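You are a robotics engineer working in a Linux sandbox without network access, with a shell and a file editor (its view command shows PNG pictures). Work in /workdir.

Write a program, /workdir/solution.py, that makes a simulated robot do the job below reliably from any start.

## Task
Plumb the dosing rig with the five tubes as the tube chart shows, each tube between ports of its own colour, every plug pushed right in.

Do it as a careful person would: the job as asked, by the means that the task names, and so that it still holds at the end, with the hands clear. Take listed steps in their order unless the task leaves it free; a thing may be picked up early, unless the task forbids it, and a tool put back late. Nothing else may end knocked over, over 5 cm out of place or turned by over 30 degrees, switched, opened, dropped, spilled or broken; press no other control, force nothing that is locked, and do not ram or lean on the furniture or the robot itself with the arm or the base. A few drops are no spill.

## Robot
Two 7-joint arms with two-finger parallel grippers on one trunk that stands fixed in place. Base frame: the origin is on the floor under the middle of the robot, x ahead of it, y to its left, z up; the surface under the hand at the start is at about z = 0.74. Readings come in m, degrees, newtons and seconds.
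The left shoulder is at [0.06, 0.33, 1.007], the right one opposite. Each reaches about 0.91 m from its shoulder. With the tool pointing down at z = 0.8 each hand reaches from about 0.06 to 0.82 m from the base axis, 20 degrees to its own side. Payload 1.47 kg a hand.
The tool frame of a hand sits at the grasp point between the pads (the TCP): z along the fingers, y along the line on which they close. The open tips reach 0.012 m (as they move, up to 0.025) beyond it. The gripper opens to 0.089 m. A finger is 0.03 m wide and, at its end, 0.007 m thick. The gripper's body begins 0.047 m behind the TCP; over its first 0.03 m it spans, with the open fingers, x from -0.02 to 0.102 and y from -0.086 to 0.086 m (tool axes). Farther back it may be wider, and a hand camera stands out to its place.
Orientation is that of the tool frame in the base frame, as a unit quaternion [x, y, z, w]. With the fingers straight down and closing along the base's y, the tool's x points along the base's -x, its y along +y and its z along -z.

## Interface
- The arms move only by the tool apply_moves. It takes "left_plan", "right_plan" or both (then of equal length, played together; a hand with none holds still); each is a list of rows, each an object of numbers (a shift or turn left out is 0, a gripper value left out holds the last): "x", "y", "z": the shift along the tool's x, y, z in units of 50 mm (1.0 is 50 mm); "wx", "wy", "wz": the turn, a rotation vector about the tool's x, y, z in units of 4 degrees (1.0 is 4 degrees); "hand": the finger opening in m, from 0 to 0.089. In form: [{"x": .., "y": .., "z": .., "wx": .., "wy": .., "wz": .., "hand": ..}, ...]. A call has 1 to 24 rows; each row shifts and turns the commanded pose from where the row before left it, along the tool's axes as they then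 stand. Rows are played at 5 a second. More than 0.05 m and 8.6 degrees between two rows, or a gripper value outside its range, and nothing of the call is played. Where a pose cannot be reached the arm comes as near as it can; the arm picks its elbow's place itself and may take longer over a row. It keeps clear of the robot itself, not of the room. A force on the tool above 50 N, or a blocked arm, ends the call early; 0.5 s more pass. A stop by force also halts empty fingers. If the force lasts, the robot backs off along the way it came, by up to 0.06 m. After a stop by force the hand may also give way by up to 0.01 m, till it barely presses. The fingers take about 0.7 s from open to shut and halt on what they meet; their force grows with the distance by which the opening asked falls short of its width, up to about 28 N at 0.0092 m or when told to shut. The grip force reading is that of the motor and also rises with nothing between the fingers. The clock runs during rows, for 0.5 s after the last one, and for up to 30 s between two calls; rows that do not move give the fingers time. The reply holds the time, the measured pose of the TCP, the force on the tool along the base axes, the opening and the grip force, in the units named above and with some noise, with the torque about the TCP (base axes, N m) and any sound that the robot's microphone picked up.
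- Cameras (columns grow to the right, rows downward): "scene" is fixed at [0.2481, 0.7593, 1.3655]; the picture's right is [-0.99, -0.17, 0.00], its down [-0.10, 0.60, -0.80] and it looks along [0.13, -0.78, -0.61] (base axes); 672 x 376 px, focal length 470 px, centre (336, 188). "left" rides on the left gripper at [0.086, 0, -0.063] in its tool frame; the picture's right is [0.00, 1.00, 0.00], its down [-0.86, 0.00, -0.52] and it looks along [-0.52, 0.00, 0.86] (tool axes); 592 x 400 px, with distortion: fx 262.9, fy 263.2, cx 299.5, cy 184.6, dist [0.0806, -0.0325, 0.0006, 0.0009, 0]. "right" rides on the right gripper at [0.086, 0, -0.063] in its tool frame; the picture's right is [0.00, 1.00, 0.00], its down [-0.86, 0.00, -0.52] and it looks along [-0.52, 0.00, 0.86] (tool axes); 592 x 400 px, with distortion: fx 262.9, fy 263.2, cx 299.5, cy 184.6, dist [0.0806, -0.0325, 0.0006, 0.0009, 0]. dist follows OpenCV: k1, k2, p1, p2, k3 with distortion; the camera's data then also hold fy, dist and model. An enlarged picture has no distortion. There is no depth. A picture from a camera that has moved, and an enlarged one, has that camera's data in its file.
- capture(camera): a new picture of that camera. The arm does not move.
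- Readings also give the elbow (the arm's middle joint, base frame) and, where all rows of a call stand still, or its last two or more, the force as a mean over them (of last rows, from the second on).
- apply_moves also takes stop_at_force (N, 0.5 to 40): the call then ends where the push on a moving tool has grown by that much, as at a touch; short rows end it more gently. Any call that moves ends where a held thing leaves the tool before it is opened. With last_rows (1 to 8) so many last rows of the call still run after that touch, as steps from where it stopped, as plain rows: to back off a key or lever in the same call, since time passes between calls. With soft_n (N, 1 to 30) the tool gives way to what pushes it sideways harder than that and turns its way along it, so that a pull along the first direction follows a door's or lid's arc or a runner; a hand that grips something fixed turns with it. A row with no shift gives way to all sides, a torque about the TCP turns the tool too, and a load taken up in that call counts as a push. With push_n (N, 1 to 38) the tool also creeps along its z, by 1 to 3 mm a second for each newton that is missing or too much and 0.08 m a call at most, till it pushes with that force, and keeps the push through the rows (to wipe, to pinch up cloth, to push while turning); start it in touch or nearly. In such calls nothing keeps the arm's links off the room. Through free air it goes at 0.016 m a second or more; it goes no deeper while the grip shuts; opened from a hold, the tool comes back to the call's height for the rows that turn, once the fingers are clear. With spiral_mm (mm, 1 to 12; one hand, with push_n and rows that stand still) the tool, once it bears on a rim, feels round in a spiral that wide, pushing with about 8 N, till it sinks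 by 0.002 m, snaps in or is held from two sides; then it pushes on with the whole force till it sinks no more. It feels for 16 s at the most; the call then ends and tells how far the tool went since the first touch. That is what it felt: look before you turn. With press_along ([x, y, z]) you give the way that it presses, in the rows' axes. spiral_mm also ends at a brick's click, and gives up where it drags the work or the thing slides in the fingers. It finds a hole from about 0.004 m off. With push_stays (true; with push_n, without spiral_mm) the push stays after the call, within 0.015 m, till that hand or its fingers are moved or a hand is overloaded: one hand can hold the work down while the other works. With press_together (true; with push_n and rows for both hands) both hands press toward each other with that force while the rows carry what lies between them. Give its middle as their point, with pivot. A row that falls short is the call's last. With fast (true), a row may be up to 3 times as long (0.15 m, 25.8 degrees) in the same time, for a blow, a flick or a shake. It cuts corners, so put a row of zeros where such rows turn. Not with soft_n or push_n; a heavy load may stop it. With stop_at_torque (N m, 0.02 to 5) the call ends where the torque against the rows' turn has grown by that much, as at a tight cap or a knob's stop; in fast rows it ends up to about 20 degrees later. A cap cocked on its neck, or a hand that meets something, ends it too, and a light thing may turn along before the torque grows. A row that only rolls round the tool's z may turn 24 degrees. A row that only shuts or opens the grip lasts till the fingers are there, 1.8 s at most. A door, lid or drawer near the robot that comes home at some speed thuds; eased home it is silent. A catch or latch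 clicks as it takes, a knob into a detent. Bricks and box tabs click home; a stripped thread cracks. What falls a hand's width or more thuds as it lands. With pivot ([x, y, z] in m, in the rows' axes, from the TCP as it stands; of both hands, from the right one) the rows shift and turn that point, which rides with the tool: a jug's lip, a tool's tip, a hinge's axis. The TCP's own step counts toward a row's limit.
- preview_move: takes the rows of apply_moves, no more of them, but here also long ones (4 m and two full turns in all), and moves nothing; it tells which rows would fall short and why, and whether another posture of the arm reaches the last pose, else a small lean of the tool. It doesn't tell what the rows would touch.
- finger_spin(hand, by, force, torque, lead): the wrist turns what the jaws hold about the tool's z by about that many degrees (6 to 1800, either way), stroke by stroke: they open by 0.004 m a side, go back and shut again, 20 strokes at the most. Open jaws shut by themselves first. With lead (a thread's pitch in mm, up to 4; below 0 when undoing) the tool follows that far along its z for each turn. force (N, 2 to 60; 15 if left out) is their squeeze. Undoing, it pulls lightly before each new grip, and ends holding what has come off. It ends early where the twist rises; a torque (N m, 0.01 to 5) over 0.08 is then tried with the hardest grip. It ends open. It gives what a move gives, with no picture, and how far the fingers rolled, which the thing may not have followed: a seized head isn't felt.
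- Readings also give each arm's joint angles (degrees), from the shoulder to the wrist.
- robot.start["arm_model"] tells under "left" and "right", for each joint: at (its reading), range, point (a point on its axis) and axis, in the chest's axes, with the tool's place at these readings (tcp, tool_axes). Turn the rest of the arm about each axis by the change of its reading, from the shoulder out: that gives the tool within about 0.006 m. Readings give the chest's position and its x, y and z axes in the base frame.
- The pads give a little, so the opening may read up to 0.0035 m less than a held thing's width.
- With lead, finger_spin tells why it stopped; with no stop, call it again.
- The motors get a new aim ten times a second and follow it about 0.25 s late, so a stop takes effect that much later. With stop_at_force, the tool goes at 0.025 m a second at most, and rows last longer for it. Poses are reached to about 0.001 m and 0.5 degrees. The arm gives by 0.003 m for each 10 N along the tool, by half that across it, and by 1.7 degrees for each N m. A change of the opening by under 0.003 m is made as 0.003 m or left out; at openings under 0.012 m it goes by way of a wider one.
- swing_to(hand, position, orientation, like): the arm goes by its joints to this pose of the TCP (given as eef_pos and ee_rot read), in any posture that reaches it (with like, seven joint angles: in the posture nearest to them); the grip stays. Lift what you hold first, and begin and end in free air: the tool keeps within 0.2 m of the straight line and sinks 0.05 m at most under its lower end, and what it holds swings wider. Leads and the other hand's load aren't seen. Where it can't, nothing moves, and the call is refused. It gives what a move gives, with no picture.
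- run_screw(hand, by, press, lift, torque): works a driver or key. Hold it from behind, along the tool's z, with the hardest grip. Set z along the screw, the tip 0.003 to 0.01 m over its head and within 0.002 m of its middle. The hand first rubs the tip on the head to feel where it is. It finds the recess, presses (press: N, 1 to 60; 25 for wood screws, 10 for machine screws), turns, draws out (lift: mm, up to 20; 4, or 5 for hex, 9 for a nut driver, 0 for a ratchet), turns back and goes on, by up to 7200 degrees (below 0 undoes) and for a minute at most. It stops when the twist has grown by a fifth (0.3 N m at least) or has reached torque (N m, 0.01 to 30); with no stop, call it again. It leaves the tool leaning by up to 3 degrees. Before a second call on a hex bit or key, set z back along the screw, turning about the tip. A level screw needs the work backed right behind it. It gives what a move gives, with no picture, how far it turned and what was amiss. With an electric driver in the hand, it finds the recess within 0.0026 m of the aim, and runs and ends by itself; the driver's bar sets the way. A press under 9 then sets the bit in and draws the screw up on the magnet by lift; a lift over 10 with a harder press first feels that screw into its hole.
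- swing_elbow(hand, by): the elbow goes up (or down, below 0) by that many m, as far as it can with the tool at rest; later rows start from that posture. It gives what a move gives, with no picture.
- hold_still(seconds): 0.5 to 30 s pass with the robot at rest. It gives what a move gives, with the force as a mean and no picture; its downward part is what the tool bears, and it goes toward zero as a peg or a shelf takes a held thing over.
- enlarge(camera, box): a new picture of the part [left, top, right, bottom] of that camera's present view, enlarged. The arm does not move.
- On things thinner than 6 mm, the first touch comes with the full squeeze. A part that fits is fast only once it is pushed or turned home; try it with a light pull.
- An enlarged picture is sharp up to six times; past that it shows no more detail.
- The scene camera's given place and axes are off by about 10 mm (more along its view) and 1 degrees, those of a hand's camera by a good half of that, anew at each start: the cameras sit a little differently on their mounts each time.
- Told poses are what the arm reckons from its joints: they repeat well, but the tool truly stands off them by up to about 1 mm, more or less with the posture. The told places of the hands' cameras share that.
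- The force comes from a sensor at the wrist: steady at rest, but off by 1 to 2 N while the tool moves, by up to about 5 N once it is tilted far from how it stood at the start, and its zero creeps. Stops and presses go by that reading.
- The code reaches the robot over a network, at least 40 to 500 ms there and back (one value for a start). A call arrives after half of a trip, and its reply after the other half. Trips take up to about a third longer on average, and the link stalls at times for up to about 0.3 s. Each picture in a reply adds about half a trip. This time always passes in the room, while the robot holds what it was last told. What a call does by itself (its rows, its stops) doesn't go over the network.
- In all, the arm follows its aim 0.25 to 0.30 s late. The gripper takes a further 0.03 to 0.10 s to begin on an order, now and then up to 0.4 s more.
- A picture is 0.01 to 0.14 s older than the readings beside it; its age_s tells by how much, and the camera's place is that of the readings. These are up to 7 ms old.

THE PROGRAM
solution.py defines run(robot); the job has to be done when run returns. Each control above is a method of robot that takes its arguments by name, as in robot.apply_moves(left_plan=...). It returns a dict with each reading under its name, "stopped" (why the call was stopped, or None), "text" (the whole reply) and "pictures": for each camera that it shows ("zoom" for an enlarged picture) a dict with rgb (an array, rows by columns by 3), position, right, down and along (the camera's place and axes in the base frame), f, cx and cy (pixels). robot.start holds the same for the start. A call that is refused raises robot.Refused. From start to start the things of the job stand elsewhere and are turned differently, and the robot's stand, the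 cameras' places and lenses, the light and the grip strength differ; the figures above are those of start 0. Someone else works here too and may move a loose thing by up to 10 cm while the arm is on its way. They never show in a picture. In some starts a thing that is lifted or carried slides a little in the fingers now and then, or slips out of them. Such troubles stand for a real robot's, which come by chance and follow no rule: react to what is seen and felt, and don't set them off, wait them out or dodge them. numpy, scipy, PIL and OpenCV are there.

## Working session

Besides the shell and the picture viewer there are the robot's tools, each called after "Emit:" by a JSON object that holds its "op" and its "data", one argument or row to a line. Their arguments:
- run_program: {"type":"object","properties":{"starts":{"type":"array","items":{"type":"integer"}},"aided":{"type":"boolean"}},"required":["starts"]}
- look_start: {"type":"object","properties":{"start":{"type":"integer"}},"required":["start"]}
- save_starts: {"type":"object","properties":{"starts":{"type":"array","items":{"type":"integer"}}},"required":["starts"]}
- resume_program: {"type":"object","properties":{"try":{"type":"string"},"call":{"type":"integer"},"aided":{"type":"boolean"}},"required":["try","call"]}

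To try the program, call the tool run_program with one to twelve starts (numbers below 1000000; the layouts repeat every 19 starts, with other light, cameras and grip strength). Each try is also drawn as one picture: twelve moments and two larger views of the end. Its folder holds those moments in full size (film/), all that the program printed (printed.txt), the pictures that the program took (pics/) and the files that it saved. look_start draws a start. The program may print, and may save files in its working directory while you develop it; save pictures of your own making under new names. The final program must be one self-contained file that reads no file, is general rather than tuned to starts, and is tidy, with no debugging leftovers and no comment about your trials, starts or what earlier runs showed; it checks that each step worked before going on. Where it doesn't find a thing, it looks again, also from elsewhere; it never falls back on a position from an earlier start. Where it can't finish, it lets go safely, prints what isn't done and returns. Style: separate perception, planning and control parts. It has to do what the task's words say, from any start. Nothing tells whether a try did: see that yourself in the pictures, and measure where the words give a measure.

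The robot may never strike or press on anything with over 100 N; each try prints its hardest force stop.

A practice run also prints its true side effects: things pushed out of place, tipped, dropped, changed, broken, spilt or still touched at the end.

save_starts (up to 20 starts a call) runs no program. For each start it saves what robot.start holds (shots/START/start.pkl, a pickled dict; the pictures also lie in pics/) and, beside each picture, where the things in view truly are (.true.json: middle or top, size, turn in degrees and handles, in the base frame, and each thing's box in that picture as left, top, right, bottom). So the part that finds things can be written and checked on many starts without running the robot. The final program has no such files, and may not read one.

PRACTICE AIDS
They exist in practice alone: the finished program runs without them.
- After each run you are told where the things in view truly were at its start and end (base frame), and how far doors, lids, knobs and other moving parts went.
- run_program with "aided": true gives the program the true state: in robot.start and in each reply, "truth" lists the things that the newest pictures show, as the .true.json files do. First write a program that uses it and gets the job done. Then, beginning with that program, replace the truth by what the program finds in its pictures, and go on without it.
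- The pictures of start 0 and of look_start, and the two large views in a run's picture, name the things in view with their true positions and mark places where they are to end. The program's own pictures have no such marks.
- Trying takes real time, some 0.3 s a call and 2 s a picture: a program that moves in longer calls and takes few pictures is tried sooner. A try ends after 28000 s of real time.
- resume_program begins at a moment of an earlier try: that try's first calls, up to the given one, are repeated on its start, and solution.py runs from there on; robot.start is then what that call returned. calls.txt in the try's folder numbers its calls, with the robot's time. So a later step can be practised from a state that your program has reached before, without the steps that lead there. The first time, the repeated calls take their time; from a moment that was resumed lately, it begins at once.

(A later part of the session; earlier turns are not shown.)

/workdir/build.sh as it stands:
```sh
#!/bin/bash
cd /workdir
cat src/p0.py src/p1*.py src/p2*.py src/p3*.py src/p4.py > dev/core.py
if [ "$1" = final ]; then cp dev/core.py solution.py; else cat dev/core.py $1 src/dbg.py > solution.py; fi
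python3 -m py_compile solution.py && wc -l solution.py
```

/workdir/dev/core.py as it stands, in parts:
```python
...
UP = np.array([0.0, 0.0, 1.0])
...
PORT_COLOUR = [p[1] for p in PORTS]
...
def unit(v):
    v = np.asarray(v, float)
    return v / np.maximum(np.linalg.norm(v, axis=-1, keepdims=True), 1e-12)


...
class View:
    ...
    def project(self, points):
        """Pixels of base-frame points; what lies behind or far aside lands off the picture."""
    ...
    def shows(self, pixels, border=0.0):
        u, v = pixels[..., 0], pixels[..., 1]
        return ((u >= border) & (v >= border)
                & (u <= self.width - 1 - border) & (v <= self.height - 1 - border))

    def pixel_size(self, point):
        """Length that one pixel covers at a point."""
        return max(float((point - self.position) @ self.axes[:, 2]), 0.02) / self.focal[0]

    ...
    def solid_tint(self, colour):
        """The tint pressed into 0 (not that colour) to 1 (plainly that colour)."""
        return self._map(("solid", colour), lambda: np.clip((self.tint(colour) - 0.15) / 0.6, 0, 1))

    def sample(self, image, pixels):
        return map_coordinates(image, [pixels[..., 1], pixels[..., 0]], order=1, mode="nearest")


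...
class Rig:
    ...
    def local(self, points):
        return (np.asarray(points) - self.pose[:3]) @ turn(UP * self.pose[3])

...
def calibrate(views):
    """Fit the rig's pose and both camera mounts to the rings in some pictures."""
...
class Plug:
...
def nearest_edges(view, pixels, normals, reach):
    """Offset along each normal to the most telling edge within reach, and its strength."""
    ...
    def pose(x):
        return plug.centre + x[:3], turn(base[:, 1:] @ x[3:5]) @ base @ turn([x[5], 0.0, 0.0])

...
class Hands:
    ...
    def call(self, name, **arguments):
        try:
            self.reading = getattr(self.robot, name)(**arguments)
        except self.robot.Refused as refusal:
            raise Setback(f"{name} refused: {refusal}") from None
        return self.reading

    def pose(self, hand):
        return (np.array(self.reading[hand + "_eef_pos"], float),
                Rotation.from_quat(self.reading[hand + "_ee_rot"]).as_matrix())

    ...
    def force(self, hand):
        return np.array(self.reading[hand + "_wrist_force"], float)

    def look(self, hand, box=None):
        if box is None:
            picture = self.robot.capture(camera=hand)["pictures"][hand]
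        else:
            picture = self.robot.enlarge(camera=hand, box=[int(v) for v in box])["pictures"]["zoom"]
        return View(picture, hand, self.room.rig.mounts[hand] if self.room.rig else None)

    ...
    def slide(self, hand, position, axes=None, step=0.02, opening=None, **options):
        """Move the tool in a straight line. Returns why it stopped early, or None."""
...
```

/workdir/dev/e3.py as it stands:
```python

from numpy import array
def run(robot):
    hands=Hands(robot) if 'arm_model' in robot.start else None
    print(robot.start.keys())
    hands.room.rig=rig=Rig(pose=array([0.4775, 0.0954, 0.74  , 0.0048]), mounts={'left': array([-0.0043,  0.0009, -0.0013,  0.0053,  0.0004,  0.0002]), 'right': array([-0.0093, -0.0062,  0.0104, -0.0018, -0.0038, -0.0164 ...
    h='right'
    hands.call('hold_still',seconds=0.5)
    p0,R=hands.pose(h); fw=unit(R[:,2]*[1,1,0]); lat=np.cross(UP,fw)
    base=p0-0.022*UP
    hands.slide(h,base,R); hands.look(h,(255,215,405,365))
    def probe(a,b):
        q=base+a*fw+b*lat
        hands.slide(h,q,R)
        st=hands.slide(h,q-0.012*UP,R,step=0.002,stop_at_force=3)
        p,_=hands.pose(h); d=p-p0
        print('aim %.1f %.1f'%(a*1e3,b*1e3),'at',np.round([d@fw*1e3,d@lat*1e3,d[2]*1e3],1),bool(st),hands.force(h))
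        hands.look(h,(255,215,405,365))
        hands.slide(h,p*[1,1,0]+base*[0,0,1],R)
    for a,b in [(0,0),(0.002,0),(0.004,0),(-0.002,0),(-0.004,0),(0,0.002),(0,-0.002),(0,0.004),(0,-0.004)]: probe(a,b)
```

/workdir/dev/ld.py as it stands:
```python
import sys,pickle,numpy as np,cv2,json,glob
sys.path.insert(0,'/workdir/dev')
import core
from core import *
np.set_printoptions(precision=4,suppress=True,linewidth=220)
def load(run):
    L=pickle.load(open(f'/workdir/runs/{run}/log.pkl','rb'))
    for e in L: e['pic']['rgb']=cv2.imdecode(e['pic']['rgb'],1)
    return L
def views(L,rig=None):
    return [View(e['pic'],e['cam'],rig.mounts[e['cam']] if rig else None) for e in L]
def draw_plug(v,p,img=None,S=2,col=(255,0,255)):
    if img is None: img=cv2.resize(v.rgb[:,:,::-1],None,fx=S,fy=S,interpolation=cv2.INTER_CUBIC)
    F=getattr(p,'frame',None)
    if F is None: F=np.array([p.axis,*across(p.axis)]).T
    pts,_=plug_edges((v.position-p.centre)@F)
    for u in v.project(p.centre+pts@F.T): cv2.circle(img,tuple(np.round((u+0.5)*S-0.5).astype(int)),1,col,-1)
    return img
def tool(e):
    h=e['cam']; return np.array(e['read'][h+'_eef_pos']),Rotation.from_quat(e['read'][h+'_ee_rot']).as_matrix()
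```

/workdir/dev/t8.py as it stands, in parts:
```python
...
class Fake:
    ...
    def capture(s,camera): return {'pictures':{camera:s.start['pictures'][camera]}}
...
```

Emit:
{"op": "resume_program", "data": {
  "try": "runs/013_start0",
  "call": 45,
  "aided": true
}}

```text
start 0: the program ran to its end; ended at 122 s after 39 calls; force stops 0; side effects: do yellow tube4 b is still touched; picture: runs/014_start0/film.png
truly, at the start (base frame, m): green tube middle [0.272, 0.068, 0.744]; green tube plug middle [0.291, 0.224, 0.747], turned -7.0 degrees; green tube plug middle [0.25, -0.087, 0.748], turned -175.0 degrees; blue tube middle [0.26, -0.07, 0.743]; blue tube plug middle [0.254, 0.087, 0.747], turned 173.0 degrees; blue tube plug middle [0.268, -0.227, 0.747], turned 22.0 degrees; green tube middle [0.332, 0.103, 0.743]; green tube plug middle [0.334, 0.26, 0.747], turned 178.0 degrees; green tube plug middle [0.331, -0.054, 0.747], turned 1.0 degrees; blue tube middle [0.339, -0.037, 0.743]; blue tube plug middle [0.346, 0.12, 0.747], turned 173.0 degrees; blue tube plug middle [0.333, -0.194, 0.747], turned 4.0 degrees; yellow tube middle [0.391, 0.171, 0.743]; yellow tube plug middle [0.382, 0.328, 0.747], turned 177.0 degrees; yellow tube plug middle [0.401, 0.014, 0.747], turned 8.0 degrees; purple carpet specimen middle [0.36, 0.525, 0.745], turned -92.0 degrees
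truly, at the end (base frame, m): green tube middle [0.272, 0.068, 0.744]; green tube plug middle [0.291, 0.224, 0.747], turned -7.0 degrees; green tube plug middle [0.25, -0.087, 0.748], turned -175.0 degrees; blue tube middle [0.26, -0.07, 0.743]; blue tube plug middle [0.254, 0.087, 0.747], turned 173.0 degrees; blue tube plug middle [0.268, -0.227, 0.747], turned 22.0 degrees; green tube middle [0.332, 0.103, 0.743]; green tube plug middle [0.334, 0.26, 0.747], turned 178.0 degrees; green tube plug middle [0.331, -0.054, 0.747], turned 1.0 degrees; blue tube middle [0.339, -0.037, 0.743]; blue tube plug middle [0.346, 0.12, 0.747], turned 173.0 degrees; blue tube plug middle [0.333, -0.194, 0.747], turned 4.0 degrees; yellow tube middle [0.48, -0.105, 0.869]; yellow tube plug middle [0.448, -0.014, 0.761], turned 23.0 degrees; yellow tube plug middle [0.479, -0.197, 0.855], turned 158.0 degrees; white felt pad middle [0.43, -0.43, 0.755], turned -87.0 degrees
dict_keys(['stopped', 'text', 't', 'left_eef_pos', 'left_ee_rot', 'left_wrist_force', 'left_ft_torque', 'left_opening', 'left_grasp_force', 'left_joint angles', 'left_elbow', 'right_eef_pos', 'right_ee_rot', 'right_wrist_force', 'right_ft_torque', 'right_opening', 'right_grasp_force', 'right_joint angles', 'right_elbow', 'chest position', 'chest axes', 'taken', 'truth', 'pictures', 'arm_model'])
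aim 0.0 0.0 at [ -0.6   0.4 -32.9] True [ 0.1 -0.1  0.1]
aim 2.0 0.0 at [  2.3  -0.3 -34.2] False [ 0.   0.2 -0.5]
aim 4.0 0.0 at [  4.3   0.2 -33.7] False [-1.7  0.2  1.5]
aim -2.0 0.0 at [ -1.9  -0.2 -33. ] True [0.3 0.1 0.1]
aim -4.0 0.0 at [ -3.8  -0.1 -33. ] True [0.4 0.  0.1]
aim 0.0 2.0 at [  0.2   2.  -32.8] True [0.3 0.  0.1]
aim 0.0 -2.0 at [  0.1  -1.6 -32.8] True [0.2 0.1 0.2]
aim 0.0 4.0 at [  0.    3.4 -33.2] True [0.2 0.  0.4]
aim 0.0 -4.0 at [  0.  -4. -33.] True [0.2 0.  0.1]
calls 39 wall 45 cpu 1
```

```bash
cd /workdir; ls runs/014_start0/pics/*.png | head -30 | xargs -n1 basename | tr '\n' ' '; cd dev; cat > t14.py <<'E'
from ld import *
L=load(sys.argv[1]); idx=[int(i) for i in sys.argv[2].split(',')]; x0,x1=map(int,sys.argv[3].split(',')) if len(sys.argv)>3 else (0,592)
nc=int(sys.argv[4]) if len(sys.argv)>4 else 5; S=float(sys.argv[5]) if len(sys.argv)>5 else 1
ims=[]
for i in idx:
    im=L[i]['pic']['rgb'][:,x0:x1,::-1]; im=cv2.resize(im,None,fx=S,fy=S,interpolation=cv2.INTER_CUBIC if S>1 else cv2.INTER_AREA).copy(); cv2.putText(im,str(i),(5,18),0,0.6,(0,0,255),2); ims.append(im)
H=max(i.shape[0] for i in ims); W=max(i.shape[1] for i in ims)
ims=[np.pad(i,((0,H-i.shape[0]),(0,W-i.shape[1]),(0,0))) for i in ims]
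while len(ims)%nc: ims.append(ims[0]*0)
cv2.imwrite('/workdir/dev/v.png',np.vstack([np.hstack(ims[i:i+nc]) for i in range(0,len(ims),nc)]))
E
python3 t14.py 014_start0 0,1,2,3,4,5,6,7,8,9 190,390 5 1.6
```

```text
057_scene.png 060_zoom.png 064_zoom.png 068_zoom.png 073_zoom.png 078_zoom.png 083_zoom.png 087_zoom.png 092_zoom.png 097_zoom.png 102_zoom.png 
```

View /workdir/dev/v.png

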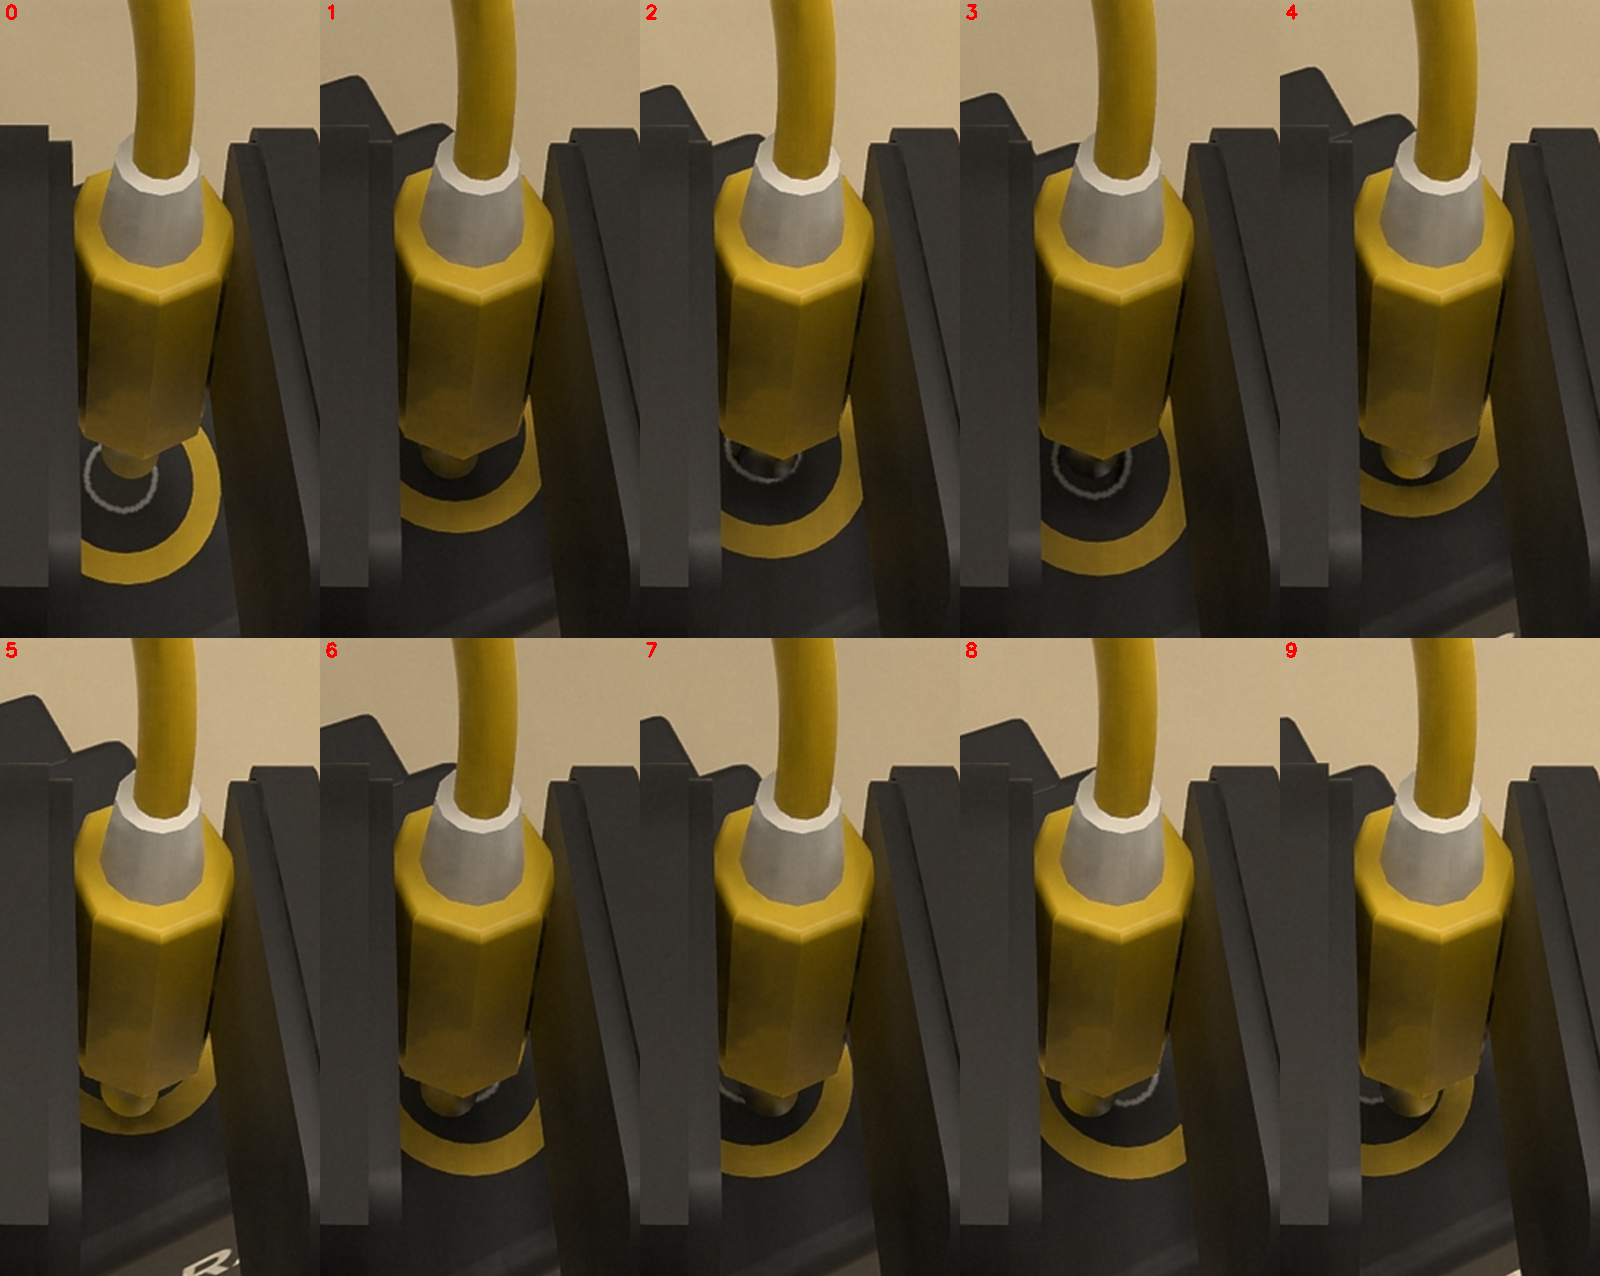

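```bash
cd /workdir/dev; cat > t15.py <<'E'
from ld import *
L0=load('013_start0'); rig=calibrate(views(L0[:8])); L=load('014_start0'); V=views(L0[16:18]+L,rig)
def ring_targets(view,port,c,radii,reach):
    a=np.linspace(0,2*np.pi,72,endpoint=False); sp=np.c_[np.cos(a),np.sin(a),0*a]
    T=[]
    tint=view.solid_tint(PORT_COLOUR[port])
    for k,(r,sg) in enumerate(zip(radii,(-1,1))):
        px=view.project(c+r*sp); n=unit(view.project(c+r*(sp+0.01*np.cross(UP,sp)))-px)[:,::-1]*[1,-1]
        n*=np.sign(np.sum(n*(view.project(c+1.1*r*sp)-px),1))[:,None]
        size=view.pixel_size(c)
        off,s=nearest_edges(view,px,n,max(2,reach/size)); q=px+off[:,None]*n
        ok=view.sample(tint,q-sg*n*0.0008/size)-view.sample(tint,q+sg*n*0.0008/size)>0.5
        T.append((k,sp[ok],q[ok],n[ok],s[ok]*size))
    return T
def fit(views,port,c,radii,free):
    x=np.r_[c,radii]
    for reach in (0.0012,0.0006,0.0004):
        TT=[(v,ring_targets(v,port,x[:3],x[3:],reach)) for v in views]
        def f(y):
            z=x.copy(); z[free]=y
            return np.concatenate([np.sum((v.project(z[:3]+z[3+k]*sp)-q)*n,1)*w/0.0001 for v,T in TT for k,sp,q,n,w in T])
        r=least_squares(f,x[free],loss='cauchy',x_scale=0.001); x[free]=r.x
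    return x,len(r.fun),np.median(np.abs(r.fun))
if __name__=='__main__':
  c=np.array([0.4848,-0.1962,0.817])
  print(fit(V[1:],9,c,(0.0081,0.01085),[0,1,2,3,4]))
  print(fit(V[1:3],9,c,(0.0081,0.01085),[0,1,2,3,4]))
  for v in V: print(fit([v],9,c,(0.0081,0.0109),[0,1,2]))
  for run in ['008_start0','008_start9','008_start14','013_start0']:
    L=load(run); rig=calibrate(views(L[:8])); W=views(L[:12],rig)
    for port in (0,3,6,9):
        vs=[v for v in W if v.shows(v.project(rig.port(port)),10) and unit(v.position-rig.port(port))[2]>0.45]
        x,n,m=fit(vs,port,rig.port(port)-(port==9)*np.array([0,0,0.002]),(0.0081,0.0109),[0,1,2,3,4]); print(run,port,len(vs),rig.local(x[:3]),x[3:]*1e3,n,m)
E
python3 t15.py
```

```text
(array([ 0.4826, -0.1957,  0.8197,  0.0081,  0.0112]), 488, np.float64(0.5222922200350117))
(array([ 0.483 , -0.196 ,  0.8182,  0.0082,  0.0113]), 124, np.float64(0.15954687949023416))
(array([ 0.482 , -0.1952,  0.8216,  0.0081,  0.0109]), 95, np.float64(1.3680545621499456))
(array([ 0.481 , -0.1945,  0.8241,  0.0081,  0.0109]), 61, np.float64(0.5672290089018988))
(array([ 0.4807, -0.1943,  0.8245,  0.0081,  0.0109]), 59, np.float64(0.5354525045504986))
(array([ 0.4806, -0.1941,  0.8248,  0.0081,  0.0109]), 42, np.float64(0.5316709727757762))
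(array([ 0.4927, -0.2046,  0.7879,  0.0081,  0.0109]), 33, np.float64(0.837625417672946))
(array([ 0.4814, -0.1946,  0.8231,  0.0081,  0.0109]), 49, np.float64(0.48479515421411024))
(array([ 0.48  , -0.1939,  0.826 ,  0.0081,  0.0109]), 35, np.float64(0.4437516719299186))
(array([ 0.4572, -0.1912,  0.867 ,  0.0081,  0.0109]), 6, np.float64(0.46538813391504263))
(array([ 0.4845, -0.1972,  0.8142,  0.0081,  0.0109]), 44, np.float64(0.633603237603775))
(array([ 0.4804, -0.1938,  0.8262,  0.0081,  0.0109]), 40, np.float64(0.3004847599313075))
(array([ 0.4799, -0.1934,  0.8272,  0.0081,  0.0109]), 41, np.float64(0.41220879026281293))
(array([ 2072.0045, -1244.9615, -5310.982 ,     0.0081,     0.0109]), 0, np.float64(nan))
008_start0 0 6 [0.0023 0.211  0.0647] [ 8.2615 11.0186] 365 0.6156036294316285
008_start0 3 11 [0.     0.0212 0.056 ] [ 8.1951 10.9688] 917 1.618338837729712
008_start0 6 11 [ 0.0142 -0.1201  0.0398] [ 8.2127 11.0214] 745 0.6191877767660843
008_start0 9 4 [ 0.004 -0.29   0.08 ] [ 8.1 10.9] 0 nan
008_start9 0 6 [0.0012 0.2084 0.0685] [ 8.0654 10.9357] 474 4.058021336838427
008_start9 3 11 [-0.      0.021   0.0558] [ 8.1768 11.0614] 825 1.2722990146366082
008_start9 6 11 [ 0.014  -0.1204  0.0395] [ 8.1391 11.0534] 1077 1.329632191219196
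008_start9 9 5 [ 0.1396 -0.5219 -0.2182] [20.0338 27.8875] 0 nan
008_start14 0 6 [0.0022 0.2104 0.0651] [ 8.2137 10.9989] 294 0.6126528145743142
008_start14 3 11 [0.     0.0211 0.056 ] [ 8.1602 10.9874] 889 0.48962134555190207
008_start14 6 11 [ 0.0139 -0.1199  0.04  ] [ 8.1761 11.0017] 742 0.4662838906530298
008_start14 9 5 [ 2.3176 -4.306  -4.9115] [223.9156 314.5541] 0 nan
013_start0 0 5 [0.002  0.2107 0.0651] [ 8.2301 11.0036] 205 0.4162697827322023
013_start0 3 11 [-0.      0.0211  0.0559] [ 8.1777 10.9809] 959 1.097698642555598
013_start0 6 11 [ 0.014  -0.1201  0.0398] [ 8.1836 11.0069] 873 0.9650520812510226
013_start0 9 4 [ 0.0051 -0.2884  0.0824] [ 7.929  11.1114] 139 0.2695686636967165
numpy/_core/fromnumeric.py:3860: RuntimeWarning: Mean of empty slice.
  return _methods._mean(a, axis=axis, dtype=dtype,
numpy/_core/_methods.py:144: RuntimeWarning: invalid value encountered in scalar divide
  ret = ret.dtype.type(ret / rcount)
```

```bash
cd /workdir; python3 - <<'E'
s=open('dev/e3.py').read()
s=s[:s.index("    def probe")].replace("    print(robot.start.keys())\n","")
s+='''    def rep(tag,st):
        p,_=hands.pose(h); d=p-p0
        print(tag,np.round([d@fw*1e3,d@lat*1e3,d[2]*1e3],1),bool(st),hands.force(h),[l for l in hands.reading['text'].split('\\n') if 'sound' in l or 'click' in l or 'hear' in l])
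    q=base+0.003*fw
    hands.slide(h,q,R)
    rep('first',hands.slide(h,q-0.027*UP,R,step=0.002,stop_at_force=2.5))
    hands.look(h,(255,215,405,365))
    for k in range(16):
        st=hands.call('apply_moves',right_plan=[dict(x=-0.02*0.9945,z=0.02*0.1045),{},{}])['stopped']; rep('step',st)
        if hands.force(h)[2]>30: break
    hands.look(h,(255,215,405,365))
    tr=robot.capture(camera='scene')['truth']; print([t for t in tr if 'yellow tube p' in t['name']])
    for k in range(18):
        st=hands.call('apply_moves',right_plan=[dict(x=0.02*0.9945,z=-0.02*0.1045),{},{}])['stopped']; rep('back',st)
        if hands.force(h)[2]<-30: break
    hands.look(h,(255,215,405,365))
'''
open('dev/e4.py','w').write(s)
E
./build.sh dev/e4.py
```

```text
1149 solution.py
```

Emit:
{"op": "resume_program", "data": {
  "try": "runs/013_start0",
  "call": 45,
  "aided": true
}}

```text
start 0: the program ran to its end; ended at 132 s after 43 calls; force stops 0; side effects: do yellow tube4 b is still touched; picture: runs/015_start0/film.png
truly, at the start (base frame, m): green tube middle [0.272, 0.068, 0.744]; green tube plug middle [0.291, 0.224, 0.747], turned -7.0 degrees; green tube plug middle [0.25, -0.087, 0.748], turned -175.0 degrees; blue tube middle [0.26, -0.07, 0.743]; blue tube plug middle [0.254, 0.087, 0.747], turned 173.0 degrees; blue tube plug middle [0.268, -0.227, 0.747], turned 22.0 degrees; green tube middle [0.332, 0.103, 0.743]; green tube plug middle [0.334, 0.26, 0.747], turned 178.0 degrees; green tube plug middle [0.331, -0.054, 0.747], turned 1.0 degrees; blue tube middle [0.339, -0.037, 0.743]; blue tube plug middle [0.346, 0.12, 0.747], turned 173.0 degrees; blue tube plug middle [0.333, -0.194, 0.747], turned 4.0 degrees; yellow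 tube middle [0.391, 0.171, 0.743]; yellow tube plug middle [0.382, 0.328, 0.747], turned 177.0 degrees; yellow tube plug middle [0.401, 0.014, 0.747], turned 8.0 degrees; purple carpet specimen middle [0.36, 0.525, 0.745], turned -92.0 degrees
truly, at the end (base frame, m): green tube middle [0.272, 0.068, 0.744]; green tube plug middle [0.291, 0.224, 0.747], turned -7.0 degrees; green tube plug middle [0.25, -0.087, 0.748], turned -175.0 degrees; blue tube middle [0.26, -0.07, 0.743]; blue tube plug middle [0.254, 0.087, 0.747], turned 173.0 degrees; blue tube plug middle [0.268, -0.227, 0.747], turned 22.0 degrees; green tube middle [0.332, 0.103, 0.743]; green tube plug middle [0.334, 0.26, 0.747], turned 178.0 degrees; green tube plug middle [0.331, -0.054, 0.747], turned 1.0 degrees; blue tube middle [0.339, -0.037, 0.743]; blue tube plug middle [0.346, 0.12, 0.747], turned 173.0 degrees; blue tube plug middle [0.333, -0.194, 0.747], turned 4.0 degrees; yellow tube middle [0.486, -0.102, 0.862]; yellow tube plug middle [0.447, -0.01, 0.76], turned 26.0 degrees; yellow tube plug middle [0.484, -0.195, 0.843], turned 158.0 degrees; white felt pad middle [0.43, -0.43, 0.755], turned -87.0 degrees
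first [  2.9   0.1 -36. ] True [ 0.3 -0.1  0.2] []
step [  2.9   0.2 -36.1] False [-0.5 -0.2  2.4] []
step [  2.9  -0.  -36.7] False [-0.8 -0.4  3.8] []
step [  2.9  -0.  -37.1] False [-1.1 -0.6  4.4] []
step [  2.9   0.1 -39.5] False [-0.3 -0.6  2.2] []
step [  2.9   0.1 -40. ] False [-0.2 -0.6  2. ] []
step [  3.    0.  -40.4] False [-0.8 -1.   4.1] []
step [  3.    0.  -40.7] False [-1.  -1.2  5.2] []
step [  2.9  -0.  -41.3] False [-1.6 -1.4  7. ] []
step [  2.8   0.  -41.8] False [-2.4 -1.5  9.1] []
step [  2.7   0.  -42. ] False [-2.6 -1.7  9.9] []
step [  2.6  -0.  -42.5] False [-3.1 -1.9 11.7] []
step [  2.6   0.1 -43. ] False [-3.7 -2.3 13.8] []
step [  2.6   0.1 -43.2] False [-4.  -2.6 14.5] []
step [  2.9  -0.  -47. ] False [-1.8 -1.8  8.1] ['heard: snap']
step [  2.9  -0.  -47. ] False [-2.7 -2.1 10.5] []
step [  2.7   0.  -47.1] False [-3.6 -2.5 13.1] []
[{'name': 'yellow tube plug', 'centre': [0.447, -0.009, 0.761], 'size': [0.015, 0.015, 0.048], 'yaw': 25.0, 'tilt': 36, 'foot_top_z': [0.736, 0.786]}, {'name': 'yellow tube plug', 'centre': [0.484, -0.195, 0.83], 'size': [0.015, 0.015, 0.048], 'yaw': 158.0, 'tilt': 0, 'foot_top_z': [0.806, 0.854]}]
back [  2.9  -0.  -47.1] False [-2.6 -2.1 10.6] []
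back [  2.9  -0.  -47. ] False [-1.9 -1.6  7.9] []
back [  3.  -0. -47.] False [-1.4 -1.2  5.7] []
back [  3.   -0.1 -46.9] False [-0.6 -0.9  3.2] []
back [  3.1  -0.1 -46.9] False [ 0.3 -0.2  0. ] []
back [  3.1  -0.1 -46.8] False [ 0.7  0.6 -4.4] []
back [  3.3  -0.1 -46.4] False [ 0.5  0.9 -8.4] []
back [  3.1  -0.1 -45.7] False [-0.1  0.6 -8.4] []
back [  3.3  -0.1 -44.1] False [ 0.   0.4 -8.4] []
back [  3.4  -0.  -43.6] False [-0.1  0.6 -8.3] []
back [  2.9   0.1 -40. ] False [-1.2 -0.4  0.1] []
back [  3.  -0. -40.] False [ 0.2  0.1 -0.1] []
back [  3.    0.  -39.6] False [ 0.3  0.4 -3.1] []
back [  3.3  -0.1 -38. ] False [ 0.   0.4 -3.1] []
back [  3.1   0.1 -36.2] False [-0.7  0.   2. ] ['heard: pop']
back [  3.2  -0.  -36.1] False [0.1 0.1 0.1] []
back [  2.9   0.1 -35.2] False [-0.1  0.1 -0.3] []
back [  3.1  -0.1 -34. ] False [-0.2  0.  -0.5] []
calls 43 wall 44 cpu 1
```

```bash
cd /workdir; ls; ls src dev runs; cat build.sh; wc -l src/*.py; cat src/p0.py src/p1.py
```

```text
__pycache__
build.sh
dev
pics
runs
shots
solution.py
src
start0
dev:
aid.py
base.py
cam.py
core.py
e1.py
e2.py
e3.py
e4.py
kin.py
ld.py
lib.py
m_left_0.png
m_left_1.png
m_left_2.png
m_left_3.png
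m_right_0.png
m_right_1.png
m_right_2.png
m_right_3.png
m_scene_0.png
m_scene_1.png
m_scene_2.png
m_scene_3.png
mont.py
pics.py
shots.py
t1.py
t10.py
t11.py
t12.py
t13.py
t14.py
t15.py
t2.py
t3.py
t4.py
t5.py
t6.py
t7.py
t8.py
t9.py
tr.py
v.png
x.py

runs:
002_start1
003_start0
004_start0
005_start0
006_start0
007_start0
008_start0
008_start14
008_start9
009_start0
010_start0
011_start9
012_start0
013_start0
014_start0
015_start0

src:
dbg.py
p0.py
p1.py
p1b.py
p1c.py
p2.py
p2b.py
p3.py
p4.py
#!/bin/bash
cd /workdir
cat src/p0.py src/p1*.py src/p2*.py src/p3*.py src/p4.py > dev/core.py
if [ "$1" = final ]; then cp dev/core.py solution.py; else cat dev/core.py $1 src/dbg.py > solution.py; fi
python3 -m py_compile solution.py && wc -l solution.py
   34 src/dbg.py
   84 src/p0.py
  176 src/p1.py
   61 src/p1b.py
  165 src/p1c.py
  245 src/p2.py
  189 src/p2b.py
  115 src/p3.py
   54 src/p4.py
 1123 total
"""Plumb the dosing rig: plug five tubes into the ports that the tube chart pairs.

The program repeats one cycle until every port is filled: survey the bench with the hand
cameras, choose a loose plug and its port, grip the plug across its body, stand it upright,
aim it by sight, push it home and check that it holds.

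Parts: description of the equipment, perception, planning, control, and the job itself.
Lengths are in metres and angles in radians unless a name says otherwise.
"""
import itertools
from dataclasses import dataclass, field

import cv2
import numpy as np
from scipy.ndimage import map_coordinates
from scipy.optimize import least_squares
from scipy.spatial.transform import Rotation

# ======================================================================================
# The equipment
# ======================================================================================

TABLE_Z = 0.74
UP = np.array([0.0, 0.0, 1.0])
HANDS = ("left", "right")
SIDE = {"left": 1.0, "right": -1.0}
COLOURS = ("green", "blue", "yellow")

# The rig's own frame: origin on the bench under the middle of the pump's ports, x to the
# rig's back, y along the row toward the cleaner.
PORTS = (
    ("cleaner OUT", "green", (0.002, 0.210, 0.066)),
    ("water OUT", "blue", (0.002, 0.135, 0.066)),
    ("pump IN green", "green", (0.0, 0.063, 0.056)),
    ("pump IN blue", "blue", (0.0, 0.021, 0.056)),
    ("pump OUT green", "green", (0.0, -0.021, 0.056)),
    ("pump OUT blue", "blue", (0.0, -0.063, 0.056)),
    ("mixer IN green", "green", (0.014, -0.120, 0.040)),
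    ("mixer IN blue", "blue", (0.014, -0.160, 0.040)),
    ("mixer OUT", "yellow", (0.014, -0.200, 0.040)),
    ("spray IN", "yellow", (0.004, -0.290, 0.082)),
)
PORT_NAME = [p[0] for p in PORTS]
PORT_COLOUR = [p[1] for p in PORTS]
PORT_PLACE = np.array([p[2] for p in PORTS])
CHART = ((0, 2), (1, 3), (4, 6), (5, 7), (8, 9))       # the tube chart, from OUT to IN
MATE = {a: b for pair in CHART for a, b in (pair, pair[::-1])}
RING_RADIUS = 0.0095                                    # middle of a port's coloured ring

# A plug, measured along its axis from the middle of its body toward the spigot.
BODY_HALF = 0.013
BODY_RADIUS = 0.0075
COLLAR_END = -0.021
COLLAR_RADIUS = (0.0042, 0.0032)                        # at the body, at the tube
SPIGOT_END = 0.027
SPIGOT_RADIUS = 0.00275
TUBE_RADIUS = 0.0022
TUBE_LENGTH = 0.27


def unit(v):
    v = np.asarray(v, float)
    return v / np.maximum(np.linalg.norm(v, axis=-1, keepdims=True), 1e-12)


def turn(vector):
    """Rotation matrix (or a stack of them) of a rotation vector."""
    return Rotation.from_rotvec(vector).as_matrix()


def turn_of(matrix):
    """Rotation vector (or a stack of them) of a rotation matrix."""
    return Rotation.from_matrix(matrix).as_rotvec()


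def across(axis):
    """Two unit vectors square to an axis and to each other."""
    first = unit(np.cross(axis, np.eye(3)[np.argmin(np.abs(axis))]))
    return first, np.cross(axis, first)


def angle_between(a, b):
    return float(np.arccos(np.clip(np.dot(unit(a), unit(b)), -1.0, 1.0)))


# ======================================================================================
# Perception
# ======================================================================================

class View:
    """One picture with its camera. `mount` corrects the told place of the camera."""

    def __init__(self, picture, hand, mount=None):
        self.hand = hand
        self.rgb = np.asarray(picture["rgb"])[:, :, :3]
        self.height, self.width = self.rgb.shape[:2]
        self.told_position = np.array(picture["position"], float)
        axes = np.array([picture["right"], picture["down"], picture["along"]], float).T
        self.told_axes = Rotation.from_matrix(axes).as_matrix()
        self.focal = np.array([picture["f"], picture.get("fy", picture["f"])], float)
        self.centre = np.array([picture["cx"], picture["cy"]], float)
        self.dist = np.array(picture.get("dist", np.zeros(5)), float)
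        self._maps = {}
        self.set_mount(np.zeros(6) if mount is None else mount)

    def set_mount(self, mount):
        self.position = self.told_position + self.told_axes @ mount[:3]
        self.axes = self.told_axes @ turn(mount[3:])

    def project(self, points):
        """Pixels of base-frame points; what lies behind or far aside lands off the picture."""
        local = (np.asarray(points) - self.position) @ self.axes
        xy = np.clip(local[..., :2] / np.maximum(local[..., 2:], 1e-3), -3.0, 3.0)
        x, y = xy[..., 0], xy[..., 1]
        r2 = np.minimum(x * x + y * y, 2.2)
        k1, k2, p1, p2, k3 = self.dist
        radial = 1 + r2 * (k1 + r2 * (k2 + r2 * k3))
        u = x * radial + 2 * p1 * x * y + p2 * (r2 + 2 * x * x)
        v = y * radial + 2 * p2 * x * y + p1 * (r2 + 2 * y * y)
        return np.stack([u, v], -1) * self.focal + self.centre

    def rays(self, pixels):
        pixels = np.asarray(pixels, float)
        flat = ((pixels - self.centre) / self.focal).reshape(-1, 1, 2)
        xy = cv2.undistortPoints(flat, np.eye(3), self.dist).reshape(-1, 2)
        return unit(np.c_[xy, np.ones(len(xy))] @ self.axes.T).reshape(pixels.shape[:-1] + (3,))

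    def on_level(self, pixels, z):
        rays = self.rays(pixels)
        return self.position + rays * (z - self.position[2]) / np.minimum(rays[..., 2:], -1e-3)

    def shows(self, pixels, border=0.0):
        u, v = pixels[..., 0], pixels[..., 1]
        return ((u >= border) & (v >= border)
                & (u <= self.width - 1 - border) & (v <= self.height - 1 - border))

    def pixel_size(self, point):
        """Length that one pixel covers at a point."""
        return max(float((point - self.position) @ self.axes[:, 2]), 0.02) / self.focal[0]

    def _map(self, key, make):
        if key not in self._maps:
            self._maps[key] = make()
        return self._maps[key]

    def smooth(self):
        return self._map("smooth", lambda: cv2.GaussianBlur(self.rgb.astype(np.float32), (0, 0), 0.6))

    def tint(self, colour):
        """How strongly each pixel has a tube colour: about 0 for the bench, 1 for a plug."""
        def make():
            r, g, b = np.moveaxis(self.smooth(), -1, 0)
            total = r + g + b + 30.0
            if colour == "green":
                return (g - 0.75 * r - 0.25 * b) / total / 0.24
            if colour == "blue":
                return ((b - r) / total + 0.09) / 0.33
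            return ((np.minimum(r, g) - b) / total - 0.075) / 0.20
        return self._map(("tint", colour), make)

    def solid_tint(self, colour):
        """The tint pressed into 0 (not that colour) to 1 (plainly that colour)."""
        return self._map(("solid", colour), lambda: np.clip((self.tint(colour) - 0.15) / 0.6, 0, 1))

    def sample(self, image, pixels):
        return map_coordinates(image, [pixels[..., 1], pixels[..., 0]], order=1, mode="nearest")


def meet(origins, rays):
    """The point nearest to all of some rays."""
    planes = np.eye(3) - rays[:, :, None] * rays[:, None, :]
    return np.linalg.solve(planes.sum(0) + 1e-9 * np.eye(3), np.einsum("nij,nj->i", planes, origins))


# ---------------------------------------------------------------------------- the rig

def ring_marks(view):
    """(colour, pixel) of every coloured ring in a picture."""
    marks = []
    for colour, level in itertools.product(COLOURS, (0.25, 0.45)):
        mask = (view.tint(colour) > level).astype(np.uint8)
        contours, tree = cv2.findContours(mask, cv2.RETR_CCOMP, cv2.CHAIN_APPROX_NONE)
        for contour, links in zip(contours, [] if tree is None else tree[0]):
            if links[3] < 0 or len(contour) < 14:
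                continue
            centre, (minor, major), _ = cv2.fitEllipse(contour)
            size = major * view.pixel_size(view.on_level(centre, TABLE_Z + 0.06))
            fresh = all(c != colour or np.hypot(*(p - centre)) > 3 for c, p in marks)
            if minor > 0.45 * major and 0.012 < size < 0.028 and fresh:
                marks.append((colour, np.array(centre)))
    return marks


def rig_points(pose, local):
    """Base-frame places of rig-frame points, for a rig pose (x, y, z, yaw)."""
    return np.asarray(local) @ turn(UP * pose[3]).T + pose[:3]


def guess_rig(views):
    """The rig pose that explains most ring marks, or None if too few ports agree."""
    labels, places = [], []
    for view in views:
        for colour, pixel in ring_marks(view):
            for port in range(len(PORTS)):
                if PORT_COLOUR[port] == colour:
                    labels.append(port)
                    places.append(view.on_level(pixel, TABLE_Z + PORT_PLACE[port, 2]))
    if not labels:
        return None
    labels, places = np.array(labels), np.array(places)
    best_score, best = 0.0, None
    for yaw in np.radians(np.arange(-40, 40.1, 1.0)):
        origins = places - PORT_PLACE[labels] @ turn(UP * yaw).T
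        near = np.exp(-0.5 * (np.linalg.norm(origins[:, None] - origins, axis=-1) / 0.007) ** 2)
        scores = sum(near[:, labels == port].max(1) for port in set(labels))
        k = int(np.argmax(scores))
        if scores[k] > best_score:
            best_score, best = scores[k], np.r_[near[k] @ origins / near[k].sum(), yaw]
    return best if best_score > 5.5 else None


def measure_ring(view, port, place, reach=0.006):
    """Middle and radius of a port's ring in the level plane through `place`, or None.

    The ring is picked up along spokes from its expected middle, so part of it may be hidden.
    """
    angles = np.linspace(0, 2 * np.pi, 48, endpoint=False)
    spokes = np.c_[np.cos(angles), np.sin(angles), np.zeros(48)]
    tint = view.tint(PORT_COLOUR[port])

    def tint_at(points):
        pixels = view.project(points)
        return np.clip(view.sample(tint, pixels), -0.2, 1.0) * view.shows(pixels)

    steps = np.arange(-reach, reach + 1e-6, 0.001)
    middles = place + np.array([(x, y, 0.0) for x in steps for y in steps])
    on, inner, outer = (tint_at(middles[:, None] + (RING_RADIUS + d) * spokes[::2])
                        for d in (0.0, -0.0032, 0.0032))
    middle = middles[np.argmax(np.clip(on - np.maximum(inner, outer), 0, 0.5).sum(1))]
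    radius = RING_RADIUS
    offsets = np.linspace(-0.0034, 0.0034, 35)
    for _ in range(2):
        points = middle + (radius + offsets)[None, :, None] * spokes[:, None]
        profile = tint_at(points)
        floor = np.maximum(profile[:, :2].mean(1), profile[:, -2:].mean(1))
        peak = profile.max(1) - floor
        weight = np.clip(profile - (floor + 0.35 * peak)[:, None], 0, None)
        found = radius + (weight @ offsets) / np.maximum(weight.sum(1), 1e-9)
        good = (peak > max(0.15, 0.55 * np.percentile(peak, 85))) & view.shows(view.project(points)).all(1)
        design = np.c_[spokes[:, :2], np.ones(48)]
        for limit in (0.0012, 0.0006, 0.0004):
            if good.sum() < 20:
                return None
            fit = np.linalg.lstsq(design[good], found[good], rcond=None)[0]
            good &= np.abs(design @ fit - found) < limit
        middle, radius = middle + [fit[0], fit[1], 0.0], fit[2]
    if good.sum() < 20 or abs(radius / RING_RADIUS - 1) > 0.12:
        return None
    return middle, radius, good.mean()
```

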